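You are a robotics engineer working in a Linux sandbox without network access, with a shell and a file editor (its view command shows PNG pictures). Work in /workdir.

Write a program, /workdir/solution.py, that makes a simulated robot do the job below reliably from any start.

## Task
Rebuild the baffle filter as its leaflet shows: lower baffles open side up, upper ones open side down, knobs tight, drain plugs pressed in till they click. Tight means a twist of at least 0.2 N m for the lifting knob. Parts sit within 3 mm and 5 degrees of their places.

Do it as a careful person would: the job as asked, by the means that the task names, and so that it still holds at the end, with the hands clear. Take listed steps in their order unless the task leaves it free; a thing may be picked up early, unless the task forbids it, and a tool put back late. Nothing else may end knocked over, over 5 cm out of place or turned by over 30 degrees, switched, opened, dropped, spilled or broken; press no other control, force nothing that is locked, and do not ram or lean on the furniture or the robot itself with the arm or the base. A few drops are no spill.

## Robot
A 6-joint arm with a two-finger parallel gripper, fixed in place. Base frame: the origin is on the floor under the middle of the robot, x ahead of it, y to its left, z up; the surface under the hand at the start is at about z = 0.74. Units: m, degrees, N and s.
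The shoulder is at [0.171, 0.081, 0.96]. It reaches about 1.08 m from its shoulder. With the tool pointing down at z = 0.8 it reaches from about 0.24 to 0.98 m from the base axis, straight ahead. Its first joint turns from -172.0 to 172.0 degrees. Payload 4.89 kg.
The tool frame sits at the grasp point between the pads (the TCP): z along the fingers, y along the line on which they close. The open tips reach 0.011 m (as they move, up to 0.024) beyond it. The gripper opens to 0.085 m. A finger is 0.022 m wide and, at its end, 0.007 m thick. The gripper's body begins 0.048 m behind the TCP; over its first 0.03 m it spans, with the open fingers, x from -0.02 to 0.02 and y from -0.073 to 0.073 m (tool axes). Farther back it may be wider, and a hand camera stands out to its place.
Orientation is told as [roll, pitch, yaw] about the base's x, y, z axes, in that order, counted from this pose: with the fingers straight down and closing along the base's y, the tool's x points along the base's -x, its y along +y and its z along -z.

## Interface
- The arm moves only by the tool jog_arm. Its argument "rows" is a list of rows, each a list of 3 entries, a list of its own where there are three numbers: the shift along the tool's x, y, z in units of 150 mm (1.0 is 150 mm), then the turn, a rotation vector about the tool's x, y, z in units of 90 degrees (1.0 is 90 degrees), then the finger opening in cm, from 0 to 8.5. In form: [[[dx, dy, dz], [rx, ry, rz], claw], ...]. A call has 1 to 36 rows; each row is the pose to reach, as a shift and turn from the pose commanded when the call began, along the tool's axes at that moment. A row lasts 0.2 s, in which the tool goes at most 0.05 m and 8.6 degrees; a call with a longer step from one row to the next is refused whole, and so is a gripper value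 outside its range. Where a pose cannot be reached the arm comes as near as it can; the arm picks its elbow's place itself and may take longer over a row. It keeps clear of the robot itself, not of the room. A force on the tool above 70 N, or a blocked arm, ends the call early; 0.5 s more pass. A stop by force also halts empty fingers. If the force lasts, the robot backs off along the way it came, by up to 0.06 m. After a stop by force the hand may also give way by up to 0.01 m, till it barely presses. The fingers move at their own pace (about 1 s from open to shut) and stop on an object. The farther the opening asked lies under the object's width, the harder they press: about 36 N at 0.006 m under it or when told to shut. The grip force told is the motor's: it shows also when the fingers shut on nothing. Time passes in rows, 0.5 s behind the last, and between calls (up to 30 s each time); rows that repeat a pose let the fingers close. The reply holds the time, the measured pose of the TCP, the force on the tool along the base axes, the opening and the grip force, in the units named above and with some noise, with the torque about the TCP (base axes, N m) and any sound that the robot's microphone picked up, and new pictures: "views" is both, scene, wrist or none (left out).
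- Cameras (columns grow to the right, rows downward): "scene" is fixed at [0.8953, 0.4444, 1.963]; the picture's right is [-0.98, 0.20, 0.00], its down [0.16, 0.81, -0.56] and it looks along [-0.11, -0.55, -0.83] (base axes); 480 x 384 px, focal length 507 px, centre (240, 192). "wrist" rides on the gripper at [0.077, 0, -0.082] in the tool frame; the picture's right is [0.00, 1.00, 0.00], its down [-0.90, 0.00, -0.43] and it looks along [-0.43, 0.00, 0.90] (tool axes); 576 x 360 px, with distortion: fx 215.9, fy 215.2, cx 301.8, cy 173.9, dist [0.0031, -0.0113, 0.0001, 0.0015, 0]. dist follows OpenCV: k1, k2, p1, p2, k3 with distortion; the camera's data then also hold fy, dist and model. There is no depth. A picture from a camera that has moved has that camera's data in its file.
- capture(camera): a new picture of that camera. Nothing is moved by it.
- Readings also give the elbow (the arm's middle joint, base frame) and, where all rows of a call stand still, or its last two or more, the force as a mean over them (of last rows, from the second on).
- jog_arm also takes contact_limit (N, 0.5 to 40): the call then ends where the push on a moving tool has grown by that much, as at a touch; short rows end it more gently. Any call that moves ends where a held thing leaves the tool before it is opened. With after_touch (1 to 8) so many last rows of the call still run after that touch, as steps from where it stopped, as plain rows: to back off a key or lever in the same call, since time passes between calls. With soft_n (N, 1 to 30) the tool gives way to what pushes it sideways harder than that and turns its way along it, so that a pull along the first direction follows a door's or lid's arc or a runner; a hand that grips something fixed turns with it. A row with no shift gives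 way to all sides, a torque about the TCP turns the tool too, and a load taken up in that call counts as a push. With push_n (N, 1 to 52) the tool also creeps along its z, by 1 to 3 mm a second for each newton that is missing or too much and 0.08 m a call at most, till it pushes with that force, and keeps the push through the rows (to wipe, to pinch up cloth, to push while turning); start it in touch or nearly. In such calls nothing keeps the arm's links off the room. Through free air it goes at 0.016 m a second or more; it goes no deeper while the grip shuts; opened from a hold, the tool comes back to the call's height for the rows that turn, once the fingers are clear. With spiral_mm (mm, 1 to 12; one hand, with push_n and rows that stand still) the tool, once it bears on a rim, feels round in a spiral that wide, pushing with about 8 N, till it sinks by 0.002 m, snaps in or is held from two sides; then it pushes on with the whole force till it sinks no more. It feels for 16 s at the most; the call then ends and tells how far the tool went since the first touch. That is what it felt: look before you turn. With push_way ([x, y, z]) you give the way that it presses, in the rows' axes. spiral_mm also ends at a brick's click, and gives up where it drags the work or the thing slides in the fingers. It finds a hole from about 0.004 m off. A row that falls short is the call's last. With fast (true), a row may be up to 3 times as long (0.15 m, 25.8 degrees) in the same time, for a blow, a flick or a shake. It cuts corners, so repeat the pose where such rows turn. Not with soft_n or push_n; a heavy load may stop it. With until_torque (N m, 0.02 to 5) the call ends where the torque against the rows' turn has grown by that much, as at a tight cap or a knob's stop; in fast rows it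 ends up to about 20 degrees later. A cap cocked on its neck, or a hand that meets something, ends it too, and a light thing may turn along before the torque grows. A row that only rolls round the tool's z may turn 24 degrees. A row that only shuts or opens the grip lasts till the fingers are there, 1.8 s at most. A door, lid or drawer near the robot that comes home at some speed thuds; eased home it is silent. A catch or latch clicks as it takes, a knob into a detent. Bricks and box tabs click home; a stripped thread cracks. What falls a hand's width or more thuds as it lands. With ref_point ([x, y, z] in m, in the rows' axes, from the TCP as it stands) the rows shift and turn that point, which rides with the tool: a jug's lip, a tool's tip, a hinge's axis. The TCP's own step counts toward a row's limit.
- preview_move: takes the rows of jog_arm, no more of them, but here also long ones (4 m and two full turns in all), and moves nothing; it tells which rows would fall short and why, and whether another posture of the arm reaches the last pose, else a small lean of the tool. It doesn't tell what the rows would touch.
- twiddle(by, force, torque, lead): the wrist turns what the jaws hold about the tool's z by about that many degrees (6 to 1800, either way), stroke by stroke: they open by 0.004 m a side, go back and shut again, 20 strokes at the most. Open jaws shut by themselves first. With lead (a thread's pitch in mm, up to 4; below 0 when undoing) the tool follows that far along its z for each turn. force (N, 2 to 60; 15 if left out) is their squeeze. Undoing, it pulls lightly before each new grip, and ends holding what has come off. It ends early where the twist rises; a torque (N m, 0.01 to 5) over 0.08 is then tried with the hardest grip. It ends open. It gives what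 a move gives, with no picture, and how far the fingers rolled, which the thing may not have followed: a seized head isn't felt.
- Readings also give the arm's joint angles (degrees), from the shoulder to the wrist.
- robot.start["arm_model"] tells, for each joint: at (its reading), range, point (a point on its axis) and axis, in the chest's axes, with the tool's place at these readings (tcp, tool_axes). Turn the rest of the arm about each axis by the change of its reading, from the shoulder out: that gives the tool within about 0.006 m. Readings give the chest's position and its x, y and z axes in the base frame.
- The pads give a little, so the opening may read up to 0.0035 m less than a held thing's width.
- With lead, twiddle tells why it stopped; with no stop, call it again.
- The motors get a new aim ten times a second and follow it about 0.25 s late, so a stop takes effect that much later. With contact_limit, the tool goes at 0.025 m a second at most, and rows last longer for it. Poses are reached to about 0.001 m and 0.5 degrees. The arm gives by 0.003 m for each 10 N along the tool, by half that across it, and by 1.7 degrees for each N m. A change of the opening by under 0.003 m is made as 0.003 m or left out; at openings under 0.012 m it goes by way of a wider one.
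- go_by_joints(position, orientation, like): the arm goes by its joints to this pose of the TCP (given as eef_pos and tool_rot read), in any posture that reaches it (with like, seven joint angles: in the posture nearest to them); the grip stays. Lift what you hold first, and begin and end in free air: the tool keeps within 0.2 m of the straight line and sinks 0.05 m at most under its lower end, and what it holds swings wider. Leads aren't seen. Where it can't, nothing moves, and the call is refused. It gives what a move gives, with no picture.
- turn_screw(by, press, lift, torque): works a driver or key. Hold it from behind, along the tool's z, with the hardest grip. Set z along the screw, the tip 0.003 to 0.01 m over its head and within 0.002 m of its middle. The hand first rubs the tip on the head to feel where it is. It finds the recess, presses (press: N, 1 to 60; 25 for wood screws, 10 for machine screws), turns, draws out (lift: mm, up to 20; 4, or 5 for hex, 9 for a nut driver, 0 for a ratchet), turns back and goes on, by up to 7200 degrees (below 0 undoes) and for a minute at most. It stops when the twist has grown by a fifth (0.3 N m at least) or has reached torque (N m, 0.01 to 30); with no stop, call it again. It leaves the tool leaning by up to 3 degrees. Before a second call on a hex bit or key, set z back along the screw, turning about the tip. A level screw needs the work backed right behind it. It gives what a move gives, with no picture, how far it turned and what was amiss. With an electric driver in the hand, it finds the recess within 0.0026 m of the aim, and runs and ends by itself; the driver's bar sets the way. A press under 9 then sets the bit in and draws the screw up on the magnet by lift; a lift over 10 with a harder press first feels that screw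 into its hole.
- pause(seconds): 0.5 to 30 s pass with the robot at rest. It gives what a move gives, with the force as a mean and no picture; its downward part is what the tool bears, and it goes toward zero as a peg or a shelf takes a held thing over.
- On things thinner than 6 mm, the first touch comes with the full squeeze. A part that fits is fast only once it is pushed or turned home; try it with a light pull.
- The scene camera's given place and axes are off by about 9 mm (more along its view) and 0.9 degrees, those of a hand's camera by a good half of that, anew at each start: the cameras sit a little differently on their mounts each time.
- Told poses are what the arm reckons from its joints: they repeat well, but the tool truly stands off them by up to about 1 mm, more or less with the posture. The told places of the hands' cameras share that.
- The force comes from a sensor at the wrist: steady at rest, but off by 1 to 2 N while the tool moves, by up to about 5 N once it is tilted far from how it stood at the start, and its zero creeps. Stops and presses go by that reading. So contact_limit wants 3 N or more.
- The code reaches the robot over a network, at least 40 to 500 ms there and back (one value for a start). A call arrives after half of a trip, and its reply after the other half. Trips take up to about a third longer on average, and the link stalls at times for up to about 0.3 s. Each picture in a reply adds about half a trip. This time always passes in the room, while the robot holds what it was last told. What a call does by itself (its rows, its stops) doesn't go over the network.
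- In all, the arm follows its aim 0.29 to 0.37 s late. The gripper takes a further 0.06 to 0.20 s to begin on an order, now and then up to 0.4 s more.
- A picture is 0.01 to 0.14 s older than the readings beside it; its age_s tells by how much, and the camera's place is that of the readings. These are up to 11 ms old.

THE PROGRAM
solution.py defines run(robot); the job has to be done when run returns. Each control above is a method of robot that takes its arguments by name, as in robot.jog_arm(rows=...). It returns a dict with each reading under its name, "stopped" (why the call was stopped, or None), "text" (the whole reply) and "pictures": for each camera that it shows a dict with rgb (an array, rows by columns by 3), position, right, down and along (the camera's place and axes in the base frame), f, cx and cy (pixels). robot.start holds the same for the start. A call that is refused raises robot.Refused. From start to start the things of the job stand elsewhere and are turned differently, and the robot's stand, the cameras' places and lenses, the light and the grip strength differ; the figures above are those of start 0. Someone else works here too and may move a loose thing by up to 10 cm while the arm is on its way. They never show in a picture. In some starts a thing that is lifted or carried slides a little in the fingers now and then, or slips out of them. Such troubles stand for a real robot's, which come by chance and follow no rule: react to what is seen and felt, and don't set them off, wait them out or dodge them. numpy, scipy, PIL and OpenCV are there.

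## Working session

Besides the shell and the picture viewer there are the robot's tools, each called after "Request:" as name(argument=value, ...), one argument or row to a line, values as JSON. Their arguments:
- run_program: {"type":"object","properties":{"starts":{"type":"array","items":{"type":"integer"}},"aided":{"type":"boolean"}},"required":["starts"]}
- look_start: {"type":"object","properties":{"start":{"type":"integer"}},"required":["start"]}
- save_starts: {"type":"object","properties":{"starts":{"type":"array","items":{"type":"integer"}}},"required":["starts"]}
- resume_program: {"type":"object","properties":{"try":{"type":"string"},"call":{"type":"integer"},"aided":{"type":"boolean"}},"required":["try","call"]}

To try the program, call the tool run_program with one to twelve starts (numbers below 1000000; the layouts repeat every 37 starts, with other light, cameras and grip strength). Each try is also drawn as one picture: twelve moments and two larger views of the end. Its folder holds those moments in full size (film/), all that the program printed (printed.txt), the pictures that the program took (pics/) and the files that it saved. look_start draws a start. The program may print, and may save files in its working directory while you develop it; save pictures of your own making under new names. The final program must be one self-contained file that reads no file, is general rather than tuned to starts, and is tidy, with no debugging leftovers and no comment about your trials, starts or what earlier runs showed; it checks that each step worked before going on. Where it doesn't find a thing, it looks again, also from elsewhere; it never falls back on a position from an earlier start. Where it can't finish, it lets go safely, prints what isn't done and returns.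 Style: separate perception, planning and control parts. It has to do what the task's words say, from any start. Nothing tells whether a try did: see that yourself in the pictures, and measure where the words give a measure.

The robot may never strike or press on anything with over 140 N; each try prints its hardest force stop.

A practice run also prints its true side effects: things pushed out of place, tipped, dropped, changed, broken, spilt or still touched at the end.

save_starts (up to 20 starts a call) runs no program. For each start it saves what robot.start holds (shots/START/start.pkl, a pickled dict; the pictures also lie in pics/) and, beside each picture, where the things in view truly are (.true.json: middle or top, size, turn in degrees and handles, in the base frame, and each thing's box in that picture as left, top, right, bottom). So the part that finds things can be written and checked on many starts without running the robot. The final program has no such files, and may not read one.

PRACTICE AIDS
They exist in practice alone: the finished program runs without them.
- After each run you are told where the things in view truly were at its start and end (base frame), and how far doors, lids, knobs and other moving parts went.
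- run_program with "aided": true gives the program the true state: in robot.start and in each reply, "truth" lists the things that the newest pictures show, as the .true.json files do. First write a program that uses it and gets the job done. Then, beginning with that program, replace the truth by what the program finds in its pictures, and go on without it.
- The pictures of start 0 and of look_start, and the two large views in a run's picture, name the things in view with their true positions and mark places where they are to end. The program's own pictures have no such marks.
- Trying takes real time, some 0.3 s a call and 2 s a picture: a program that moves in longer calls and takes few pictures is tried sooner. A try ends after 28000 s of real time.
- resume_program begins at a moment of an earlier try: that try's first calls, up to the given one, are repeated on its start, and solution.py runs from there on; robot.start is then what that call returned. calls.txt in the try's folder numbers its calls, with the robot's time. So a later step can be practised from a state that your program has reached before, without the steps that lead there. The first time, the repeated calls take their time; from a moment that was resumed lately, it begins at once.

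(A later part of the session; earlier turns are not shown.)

View /workdir/v/a.png

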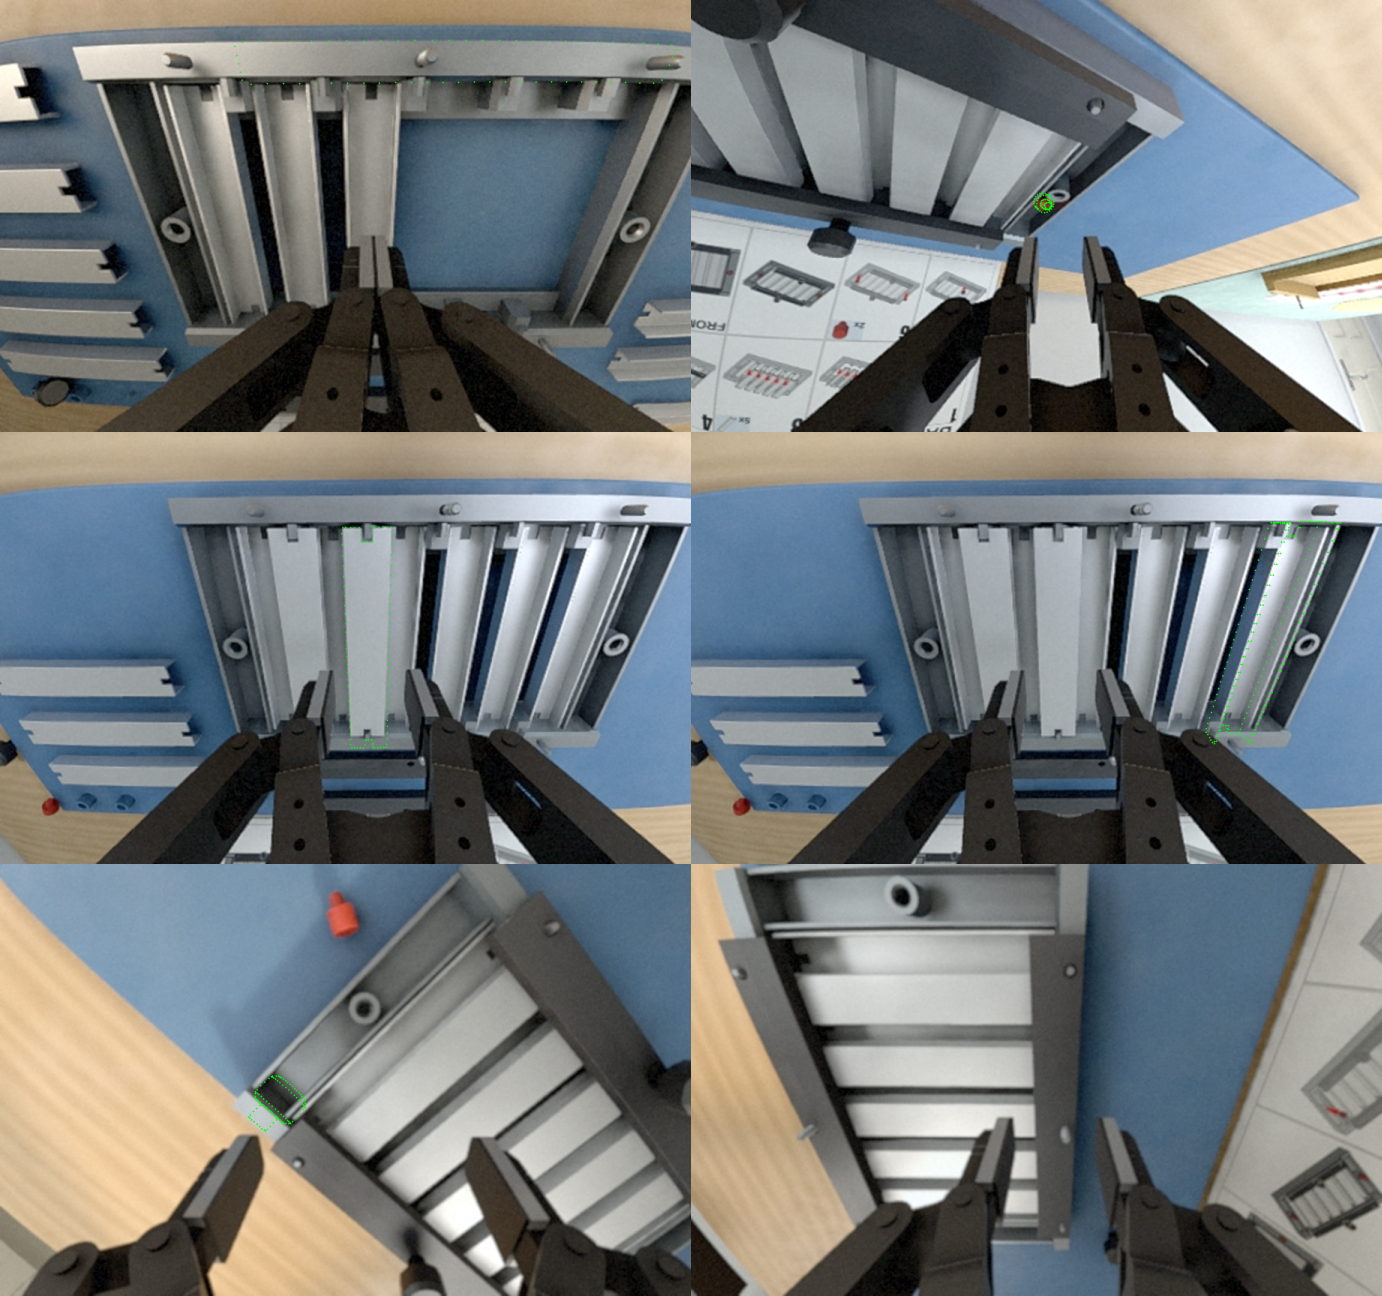

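```bash
cd /workdir; ls; wc -l src/*; cat build.sh; cat hooks/dbg.py; cat hooks/rec.py
```

```text
build.sh
corr5.npy
dimframe.py
dimparts.py
dv.py
ed.py
explore_base.py
fitlib.py
framefit.pkl
framefit2.pkl
geo.py
hooks
mask5.npy
mont.py
pics
prog.py
replay.py
runs
sh.py
shots
solution.py
src
start0
stats.py
t.py
t2.py
t3.py
t4.py
t5.py
t6.py
t7.py
tp.py
tq.py
v
   304 src/a_geometry.py
   301 src/b_view.py
    97 src/c_bench.py
   334 src/d_parts.py
   230 src/g_space.py
   256 src/h_moves.py
   122 src/m_control.py
   440 src/t_job.py
  2084 total
#!/bin/bash
cd /workdir; cat src/[a-y]_*.py > prog.py
if [ "$1" = final ]; then cp prog.py solution.py; elif [ -n "$1" ]; then cat prog.py hooks/rec.py hooks/$1.py > solution.py; fi

# ---- development tracing ----
_run=run; _T=open('trace.txt','w'); _R=[None]
def _say(*a): print(f"{_R[0].n}/{_A[0].reading['time_s']:.0f}" if _A[0] else '',*a,file=_T,flush=True)
_A=[None]
def _wrap(owner,name,fmt):
    g=globals(); fn=getattr(owner,name) if owner else g[name]
    def w(*a,**k):
        try: r=fn(*a,**k)
        except Exception as e: _say(name,'RAISED',type(e).__name__,str(e)[:150]); raise
        try:
            t=fmt(r,*a,**k)
            if t is not None: _say(name,t)
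        except Exception as e: _say(name,'fmt',repr(e))
        return r
    if owner: setattr(owner,name,w)
    else: g[name]=w
def _mm(v): return np.round(np.asarray(v)*1000,1).tolist()
def _v(v): return ','.join(f'{x:.1f}'.replace('-0.0','0').replace('0.0','0') if abs(x)<.05 else f'{x:.1f}' for x in v)
def _d(a,b,axes=np.eye(3)):
    s=step_between(a,b); return f"d {_v(s[:3]@axes*1000)} r {_v(np.degrees(s[3:]@axes))}"
def _p(p): return f"{p.kind.name[:6]}{np.round(p.position*1000).astype(int).tolist()}/{angle_between(p.pose[:3,2],UP):.0f}"
_ai=Arm.__init__
def _init(s,r): _ai(s,r); _A[0]=s
Arm.__init__=_init
_wrap(Scout,'survey',lambda r,s:' '.join(map(_p,s.stock.loose))+f" frame {_mm(s.stock.frame.position)} {heading(s.stock.frame.pose):.2f} in bench {_mm(carry(inverse(s.stock.bench),s.stock.frame.position))}")
_wrap(Scout,'search',lambda r,s,seat,near:' '.join(map(_p,s.stock.loose)))
_wrap(Fitter,'approach',lambda m,s,mv,seat:f"{seat.name} {_p(m.part)} {'STAGE ' if m.seat is None else ''}lean {angle_between(m.grasp.tool[:3,2],-UP):.0f}>{angle_between(m.tool[:3,2],-UP):.0f} w{m.grasp.width*1000:.0f}+{(m.grasp.opening-m.grasp.width)*1000:.0f} cost {m.cost:.1f}")
_wrap(Fitter,'pick',lambda r,s,m:f"w {s.arm.width*1000:.1f} {_d(m.grasp.held,s.held.pose)}")
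_wrap(None,'measure_held',lambda r,v,k,h:f"{_d(h,r[0])} s{r[1]:.2f}")
_ms=mean_support; _S=[]
def mean_support(*a,**k): r=_ms(*a,**k); _S.append(r); return r
_tf=Stock.track_frame
def _track(s,*a):
    b=s.frame.pose; r=_tf(s,*a); _say('frame',r,_d(b,s.frame.pose),np.round(_S[-2:],2)); return r
Stock.track_frame=_track
_lk=likeness; _L=[None]
def likeness(v,p,b=()): r=_lk(v,p,b); _L[0]=(r,p); return r
_wrap(Stock,'shows_seated',lambda r,s,v,seat,h=0:f"{r} {_d(raised(s.frame.pose@seat.poses[0],h),_L[0][1].pose,s.frame.pose[:3,:3])} e{_L[0][0].edges:.2f} c{_L[0][0].colour:.2f}")
_wrap(Arm,'feel',lambda r,s,poses,f:f"{r} left {_v((poses[-1][:3,3]-s.tool[:3,3])*1000)} F {_v(s.reading['force'])}")
_wrap(Arm,'press',lambda r,s,f,**k:f"{f} {(r['stopped'] or '')[17:80]} z {s.tool[2,3]*1000:.1f}")
_tw=Arm.twist; _TQ=[]
def _twist(s,d): r=_tw(s,d); _TQ.append(f"{r:.2f}"+('' if d else '*')); return r
Arm.twist=_twist
def _tq(r,s,l): t=' '.join(_TQ); _TQ.clear(); return f"{r} {t}"
_wrap(Fitter,'tighten',_tq)
_wrap(Stock,'find_stray',lambda r,s,k,v,near:f"near {_mm(near)} "+(_p(s.stray) if s.stray in s.loose else 'none'))
_wrap(Scout,'inspect',lambda r,s,seat,*a:' '.join(_p(p) for p in s.stock.loose if p.kind is seat.kind))
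_wrap(Fitter,'lower',lambda r,s,seat,t:f"{r} {_v((s.arm.tool-t)[:3,3]*1000)}")
_wrap(Fitter,'press_home',lambda r,s,seat:f"{r}")
_wrap(Arm,'wind',lambda r,s,to,op,*a,**k:(f"{s.roll:.0f}/{to:.0f} {(r or '')[:40]}" if r else None))
_wrap(Arm,'jog',lambda r,s,rows,**k:(f"heard {r['heard']}" if r.get('heard') else (r['stopped'][:120] if r['stopped'] and ('left' in r['stopped'] or not {'contact_limit','until_torque','push_n'}&set(k)) else None)))
for _n in ('place','set_down','free_hand','insert','screw_on'): _wrap(Fitter,_n,lambda r,*a:None)
_fh=Fitter.free_hand; _N=[0]; _LIM=[9]
def _free(s):
    _N[0]+=1
    if _N[0]>_LIM[0]: raise Stuck('dev limit')
    return _fh(s)
Fitter.free_hand=_free
def run(robot):
    _R[0]=robot=_Rec(robot)
    _run(robot); _say('end')


# ---- development recorder ----
import pickle as _pk, time as _tm
class _Rec:
    def __init__(s,robot): s._r=robot; s.start=robot.start; s.Refused=robot.Refused; s.n=0; s.f=open('log.pkl','wb'); _pk.dump(('start',{},robot.start),s.f)
    def __getattr__(s,name):
        fn=getattr(s._r,name)
        def call(**kw):
            r=fn(**kw); s.n+=1; _pk.dump((name,kw,r),s.f); s.f.flush(); return r
        return call
```

```bash
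cd /workdir; cat src/t_job.py
```

```text
# =====================================================================================
# Job
# =====================================================================================

class Setback(Exception):
    """A step did not work and may be tried again."""


class Blocked(Setback):
    """A part does not go into its seat."""


class Stuck(Exception):
    """The job cannot go on."""


# Stretches of the bench (x range, y range) that the hand's camera takes in at one look.
USUAL_PLACES = [((-0.22, 0.27), (0.18, 0.48)), ((0.03, 0.2), (-0.18, 0.18)),
                ((-0.25, 0.25), (-0.42, -0.15)), ((-0.3, 0.33), (-0.6, -0.38))]
OTHER_PLACES = [((0.1, 0.35), (-0.55, -0.22)), ((-0.42, -0.15), (-0.58, -0.2)), ((-0.42, -0.15), (-0.2, 0.2)),
                ((-0.42, -0.15), (0.2, 0.58)), ((-0.2, 0.15), (0.4, 0.6)), ((0.1, 0.35), (0.22, 0.58)),
                ((-0.2, 0.08), (-0.24, 0.24))]


class Scout:
    """Takes the hand about the bench and keeps the stock up to date from what its camera sees."""

    def __init__(self, robot):
        self.robot, self.arm = robot, Arm(robot)
        self.camera, self.kinematics = WristCamera(robot.start), Kinematics(robot.start)
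        self.stock = None
        self.eyes = defaultdict(list)

    def space(self, margin=1):
        return Space(self.kinematics, self.stock.terrain(), margin)

    def view(self):
        return self.camera.view(self.arm.reading)

    def travel(self, goal, opening=None, load=(), space=None, picture=False):
        width = self.arm.width if opening is None else max(opening, self.arm.width)
        legs = (space or self.space()).route(self.arm.aim, goal, width, load)
        if legs is None:
            raise Setback("there is no free way")
        self.arm.travel(legs, opening, picture)

    def go(self, goal, opening=None, load=(), space=None):
        """Travel to a pose and give the view from there."""
        self.travel(goal, opening, load, space, picture=True)
        return self.view()

    def look_at(self, points, space=None, **wishes):
        """A view of the points, or None if the camera cannot get to see them."""
        space = space or self.space()
        goal = space.viewpoint(points, self.camera.lens, self.arm.aim, **wishes)
        return None if goal is None else self.go(goal, FULLY_OPEN, space=space)

    def look_over(self, place):
        """A view of a stretch of the bench, each time from another side."""
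        view = self.look_at(carry(self.stock.bench, level_grid(*place)), tried=self.eyes[place])
        if view is not None:
            self.eyes[place].append(view.eye)
        return view

    def find_bench(self):
        picture = self.robot.start["pictures"]["scene"]
        for _ in range(3):
            bench = find_bench([View(picture, told_camera(picture))], shift(0.55, 0, TABLE_HEIGHT + MAT_THICKNESS),
                               (0.7, 1.1), range(0, 180, 3))
            if bench is not None:
                return bench
            self.arm.travel([np.stack([self.arm.aim, raised(self.arm.aim, 0.05) @ shift(x=0.08)])])
            picture = self.robot.capture(camera="scene")["pictures"]["scene"]
        raise Stuck("the mat is not in sight")

    def find_frame(self, bench):
        """Look at the frame from several sides, which also shows how the camera sits. Gives its pose and the views."""
        space, views, sightings = Space(self.kinematics, Terrain(bench, [])), [], []
        over_frame = bench @ shift(x=-0.065)
        for count, side in enumerate((None, 90, 0, -90, -45, 45, 0, 90, 0, -90)):
            outline = carry(over_frame, level_grid((-0.11, 0.11), (-0.17, 0.17)))
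            view = self.view() if side is None else self.look_at(outline, space, yaws=[heading(bench) + side])
            sighting = None if view is None else find_frame(view, bench)
            if sighting is not None:
                views, sightings = [*views[-3:], view], [*sightings[-3:], sighting]
                over_frame = sighting @ spin("z", 90)
            if len(views) >= 3 and count % 3 == 0:
                frame = self.camera.calibrate(views, sightings)
                if frame is not None:
                    return frame, views
        raise Stuck("the frame is not found")

    def survey(self):
        bench = self.find_bench()
        frame, frame_views = self.find_frame(bench)
        self.stock = Stock(bench, frame)
        views = [view for view in map(self.look_over, USUAL_PLACES[::-1]) if view is not None]
        closer = find_bench(frame_views + views, bench, (0.3, 0.56), np.arange(-4, 4.1, 0.5))
        self.stock.bench = bench if closer is None else closer
        for view in sorted(views, key=lambda view: abs(carry(inverse(bench), view.eye)[1])):
            self.stock.update(view)

    def search(self, seat, near):
        """Look about, nearest places first, till a part for the seat turns up that was not known."""
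        known = self.stock.suited(seat)
        for part in self.stock.loose:
            if part.kind is seat.kind:
                part.views = ()
        x, y, _ = carry(inverse(self.stock.bench), near)
        around = ((x - 0.13, min(x + 0.13, BACK_WALL)), (max(y - 0.13, RIGHT_WALL), y + 0.13))
        places = sorted(USUAL_PLACES + OTHER_PLACES, key=lambda place: np.linalg.norm(np.mean(place, 1) - (x, y)))
        for place in [around, *places]:
            view = self.look_over(place)
            if view is not None:
                self.stock.update(view)
            if any(part not in known for part in self.stock.suited(seat)):
                return

    def inspect(self, seat, near, tried=()):
        """Look whether a part lies in the seat, or astray near a point. Gives the camera's place."""
        stock, (x, y, _) = self.stock, carry(inverse(self.stock.bench), near)
        view = self.look_at(carry(stock.bench, level_grid((x - 0.11, x + 0.11), (y - 0.11, y + 0.11))), tried=tried)
        if view is None:
            return near
        if stock.track_frame(view) and any(stock.shows_seated([view], seat, height) for height in {0, seat.rest}):
            stock.filled.append(seat)
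        else:
            count = stock.count(seat.kind)
            stock.update(view)
            if stock.count(seat.kind) <= count:
                stock.find_stray(seat.kind, view, near)
        return view.eye

    def retrieve(self, seat, near):
        """Find a part that was lost near a point: there from several sides, then on the frame, then anywhere."""
        count, eyes = self.stock.count(seat.kind), []
        for place in (near, near, self.stock.frame.position, near):
            eyes.append(self.inspect(seat, place, eyes))
            if self.stock.count(seat.kind) > count:
                return
        self.search(seat, near)

    def refind_frame(self, held, load):
        """Rise above the mat and find the frame where it now stands."""
        space = self.space()
        for x, y in ((-0.15, 0), (-0.15, 0.1), (-0.15, -0.1), (-0.03, 0)):
            above = space.upright_at(carry(self.stock.bench, (x, y, 0.24)), self.arm.aim)
            self.arm.lift(max(above[2, 3] - self.arm.aim[2, 3], 0))
            view = self.go(above, load=load)
            if self.stock.refind_frame(view, [Thing(held.shape, view.hand.pose @ held.pose)]):
                return
        raise Stuck("the frame is no longer found")


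class Fitter:
    """Picks parts up and brings them to their seats."""

    TRIES = 10

    def __init__(self, scout):
        self.scout, self.arm, self.stock = scout, scout.arm, scout.stock
        self.failures, self.last_seen = [], {}
        self.counted = 0    # how many parts of the kind in work were known before the move
        self.held = self.grasp = None    # the part in the jaws, posed in the tool's axes, and how it was taken

    @property
    def load(self):
        return [carry(self.held.pose, self.held.shape.points[::5])]

    def plan(self, parts, seat):
        return next_move(self.scout.kinematics, self.stock, self.arm.aim, self.failures, parts, seat)

    def choose(self, seat):
        """The next move for a seat, with a stray part first; if no known part allows one, look for more."""
        strays = [part for part in self.stock.loose if part is self.stock.stray and part.kind is seat.kind]
        move = self.plan(strays, seat) or self.plan(self.stock.suited(seat), seat)
        if move is None:
            self.scout.search(seat, self.last_seen.get(seat.kind, self.stock.frame.position))
            move = self.plan(self.stock.suited(seat), seat)
        if move is None:
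            raise Setback(f"no {seat.kind.name} is found that the hand can take")
        self.counted = self.stock.count(seat.kind)
        return move

    def approach(self, move, seat):
        """Come up to the part and measure it from near by. Gives the move as it then has to be."""
        part = move.part
        for _ in range(4):
            self.last_seen[part.kind] = part.position
            self.stock.update(self.scout.go(move.grasp.tool @ shift(z=-LOOK_BACK), move.grasp.opening), part)
            if part in self.stock.loose and not well_measured(part):
                view = self.scout.look_at(carry(part.pose, part.shape.points[::20]), tried=[part.views[0].eye])
                if view is not None:
                    self.stock.update(view, part)
            if part not in self.stock.loose or part not in (*self.stock.suited(seat), self.stock.stray):
                raise Setback(f"the {part.kind.name} is not as it was seen")
            move = self.plan([part], seat)
            if move is None:
                raise Setback(f"the {part.kind.name} cannot be taken")
            behind = move.grasp.tool @ shift(z=-LOOK_BACK)
            if distance(behind, self.arm.aim) < 0.03 and turn_between(behind, self.arm.aim) < 20:
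                return move
        self.scout.go(behind, move.grasp.opening)
        return move

    def pick(self, move):
        arm, grasp = self.arm, move.grasp
        behind = grasp.tool @ shift(z=-LOOK_BACK)
        if grasp.opening != arm.opening or distance(behind, arm.aim) > 4 * MM:
            arm.follow(arm.line([behind], 0.02, grasp.opening))
        if arm.feel([grasp.tool @ shift(z=-LOOK_BACK / 2), grasp.tool], 5):
            if distance(arm.tool, grasp.tool) > 3 * MM:
                self.failures.append(grasp.tool)
                arm.follow(arm.line([behind], 0.02))
                raise Setback(f"the fingers met something beside the {move.part.kind.name}")
            arm.lift(0.5 * MM)
        short = (inverse(arm.tool) @ grasp.tool)[:3, 3] * (1, 0, 1)
        arm.grip(0)
        if not self.grips(grasp):
            self.failures.append(grasp.tool)
            arm.grip(min(release_opening(arm.width), grasp.opening))
            arm.follow(arm.line([behind], 0.02))
            raise Setback(f"the jaws missed the {move.part.kind.name}")
        self.stock.loose.remove(move.part)
        self.held, self.grasp = replace(move.part, pose=shift(*short) @ grasp.held), grasp

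    def grips(self, grasp):
        fitting = max(grasp.width - 3.8 * MM, EMPTY) < self.arm.width < grasp.width + 2.5 * MM
        return fitting and self.arm.reading["grip_force"] > 5

    def bring(self, goal):
        """Carry the part to a tool pose and see how it sits in the jaws there. Gives the view, or None if it isn't seen."""
        view = self.scout.go(goal, load=self.load)
        pose, support = measure_held(view, self.held.kind, self.held.pose)
        if not self.grips(self.grasp) or support < 0.33:
            return None
        self.held.pose = pose
        return view

    def let_go(self):
        """Open the jaws and draw back. Gives the part where it was left and the view of it."""
        part, self.held = replace(self.held, pose=self.arm.tool @ self.held.pose, views=()), None
        self.last_seen[part.kind] = part.position
        return part, self.draw_back(release_opening(max(self.grasp.width, self.arm.width)))

    def draw_back(self, opening):
        arm = self.arm
        arm.grip(opening)
        away = [arm.aim @ shift(z=-12 * MM), arm.aim @ shift(z=-LOOK_BACK)]
        if arm.follow(arm.line(away[:1], 6 * MM) + [(pose, opening) for pose in paced(np.stack(away), 0.03, 6)], True):
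            arm.hold_still()
        return self.scout.view()

    def set_down(self, move):
        """Put the part on a free spot and measure it there."""
        kind, place = self.held.kind, move.tool @ move.grasp.held
        self.bring(raised(move.tool, 25 * MM))
        goal = tool_for(place[None], self.held.pose, kind, move.tool)
        goal = goal if self.scout.kinematics.posture(goal, slack=1).reachable else move.tool
        self.arm.feel([raised(goal, 12 * MM), raised(goal, -4 * MM)], 4)
        part, view = self.let_go()
        self.stock.loose.append(part)
        self.stock.update(view, part)

    def line_up(self, seat, tool):
        """Hold the part over its seat and measure both. Gives the tool pose that brings it to rest there."""
        for _ in range(3):
            view = self.bring(raised(tool, seat.hover))
            if view is None:
                raise Setback(f"the {seat.kind.name} is not in the jaws as it was")
            found = self.stock.track_frame(view, [Thing(self.held.shape, view.hand.pose @ self.held.pose)])
            if not found:
                self.scout.refind_frame(self.held, self.load)
            tool = tool_for(raised(self.stock.frame.pose @ seat.poses, seat.rest), self.held.pose, seat.kind, tool)
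            if not self.scout.space(margin=-1.5).fits(raised(tool, seat.drop + 2 * MM)[None], [self.grasp.width])[0]:
                raise Setback(f"the {seat.kind.name} cannot be seated as it is held")
            if found:
                return tool
        raise Setback("the frame cannot be measured")

    def lower(self, seat, tool):
        """Lower the part till it rests or the fingers have no more room. Tells whether it is in its seat by then."""
        arm, lowest = self.arm, -2.5 * MM
        if seat.drop:
            lowest = min(lowest + self.scout.space().shortfall(raised(tool, lowest)[None], self.grasp.width)[0], seat.drop)
        self.last_seen[seat.kind] = carry(tool, self.held.position)
        touched = arm.feel([raised(tool, seat.hover - 8 * MM), raised(tool, lowest)], 5)
        if not self.grips(self.grasp):
            raise Setback(f"the {seat.kind.name} has left the jaws")
        if seat.kind.round and "sank" not in (arm.press(9, spiral_mm=5)["stopped"] or ""):
            return False
        is_in = arm.tool[2, 3] - tool[2, 3] < max(lowest, 0) + PLAY[seat.kind]
        if is_in and touched and not seat.kind.round:
            arm.lift(0.6 * MM)
        return is_in

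    def insert(self, seat, tool):
        for aside in (0, 0, 1.2 * MM, -1.2 * MM):
            tool = self.line_up(seat, tool)
            if self.lower(seat, shift(*self.stock.frame.pose[:3, 0] * aside) @ tool):
                return
            self.arm.lift(15 * MM)
        raise Blocked(f"the {seat.kind.name} does not go in")

    def shows(self, seat, view, height):
        """Whether a part is seen this high over its seat, if not in this view then together with one from elsewhere."""
        if self.stock.shows_seated([view], seat, height):
            return True
        outline = carry(self.stock.frame.pose @ seat.poses[0], seat.kind.shape.points[::20])
        other = self.scout.look_at(outline, tried=[view.eye])
        return other is not None and self.stock.track_frame(other) and self.stock.shows_seated([other, view], seat, height)

    def place(self, move):
        """Put the part in the jaws into its seat and see that it stays there."""
        seat = move.seat
        self.insert(seat, move.tool)
        part, view = self.let_go()
        self.stock.track_frame(view, [part])
        if not self.shows(seat, view, seat.rest):
            raise Setback(f"the {seat.kind.name} is not seen in its seat")
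        self.stock.filled.append(seat)

    def come_over(self, seat, height, opening, roll):
        """Travel to just above the pose, fingers down, that has the fingertips this high over the seat. Gives that pose."""
        middle = carry(self.stock.frame.pose @ seat.poses[0], (0, 0, height + tip_depth(opening)))
        tools = make_pose(middle) @ spin("z", range(0, 360, 5)) @ FINGERS_DOWN
        postures = self.scout.kinematics.posture(tools)
        tool = tools[np.argmin(np.abs(postures.roll - roll) + 1000 * ~postures.reachable)]
        self.scout.travel(raised(tool, 25 * MM), opening)
        return tool

    def screw_on(self, seat):
        """Run the knob that stands on its stud down, stroke by stroke, and tighten it. Tells whether it got tight."""
        arm, width = self.arm, KNOB.shape.size[0]
        loose, tight = release_opening(width), False
        if not arm.feel([self.come_over(seat, seat.rest - BITE[KNOB], loose, -165)], 5):
            for _ in range(14):
                stopped = arm.wind(165, width - 4.4 * MM, advance=THREAD_PITCH, until_torque=0.15)
                tight = bool(stopped) and arm.width > width - 3 * MM and self.tighten(loose)
                if tight:
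                    break
                arm.wind(-165, loose)
        view = self.draw_back(loose)
        self.stock.track_frame(view)
        return tight and self.shows(seat, view, 0)

    def tighten(self, loose):
        """Turn the knob on in small steps with a fresh, hard grip. Tells whether its twist rose to tight."""
        arm, twists = self.arm, [0]
        arm.grip(loose)
        if arm.roll > 60:
            arm.wind(60, loose)
        free = np.mean([arm.twist(0) for _ in range(2)])
        arm.grip(0)
        while arm.roll < 165 and np.mean(twists[-2:]) < TIGHT and (len(twists) < 8 or np.mean(twists[-4:]) > 0.06):
            twists.append(arm.twist(3) - free)
        return np.mean(twists[-2:]) >= TIGHT

    def press_home(self, seat):
        """Press the plug that stands in its socket with shut fingers. Tells whether it clicked down into its place."""
        arm = self.arm
        tool = self.come_over(seat, PLUG_TOP, 0, arm.roll)
        for force in (48, 52, 52):
            if not arm.feel([raised(tool, -4 * MM)], 4):
                break
            clicked = "heard" in arm.press(force)
            height = arm.tool[2, 3] - tool[2, 3]
            arm.lift(10 * MM)
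            if abs(height) < (3 * MM if clicked else 1.5 * MM):
                return True
        return False

    def make_fast(self, seat):
        """Tighten a knob or press a plug home."""
        if seat.kind.round and not (self.screw_on(seat) if seat.kind is KNOB else self.press_home(seat)):
            self.stock.filled.pop()
            raise Setback(f"the {seat.kind.name} does not get fast")

    def free_hand(self):
        """Rise, and put down whatever is still in the jaws."""
        arm = self.arm
        arm.lift(0.03)
        if self.held is not None and arm.grip(0) < EMPTY:
            stop, back = carry(arm.tool, self.held.position), self.last_seen[self.held.kind]
            self.last_seen[self.held.kind] = stop + (back - stop) * min(0.08 / np.linalg.norm(back - stop), 1)
            self.held = None
        if self.held is not None:
            grasp = self.grasp._replace(tool=arm.aim, held=self.held.pose)
            move = Planner(self.scout.kinematics, self.stock, arm.aim).put_away(self.held, grasp)
            if move is None:
                raise Stuck(f"there is no room to put the {self.held.kind.name} down")
            self.set_down(move)

    def regroup(self, seat, setback):
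        """After a setback: empty the hand, and find out where a part that is missed has got to."""
        self.free_hand()
        if self.stock.count(seat.kind) < self.counted:
            self.scout.retrieve(seat, self.last_seen[seat.kind])
        elif isinstance(setback, Blocked):
            self.scout.inspect(seat, (self.stock.frame.pose @ seat.poses[0])[:3, 3])
        self.counted = 0

    def fill(self, seat):
        """Go on, through setbacks, till a part sits fast in this seat."""
        setback = None
        for _ in range(self.TRIES):
            try:
                if setback is not None:
                    self.regroup(seat, setback)
                setback = None
                if not self.stock.holds(seat):
                    move = self.approach(self.choose(seat), seat)
                    self.pick(move)
                    self.set_down(move) if move.seat is None else self.place(move)
                if self.stock.holds(seat):
                    self.counted = self.stock.count(seat.kind)
                    return self.make_fast(seat)
            except (Setback, Interrupted) as error:
                setback = error
                print(f"{seat.name}: {setback}")
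        raise Stuck(setback or "it took too many moves")


def run(robot):
    scout, fitter, to_do = Scout(robot), None, list(SEATS)
    try:
        scout.survey()
        fitter = Fitter(scout)
        while to_do:
            fitter.fill(to_do[0])
            to_do.pop(0)
    except (Stuck, Setback, Interrupted, robot.Refused) as trouble:
        print(f"Stopped: {trouble}.")
        if fitter is not None:
            with suppress(Stuck, Setback, Interrupted, robot.Refused):
                fitter.free_hand()
    scout.arm.lift(0.08)
    print(f"Not done: {', '.join(seat.name for seat in to_do)}." if to_do else "The filter is rebuilt.")
```

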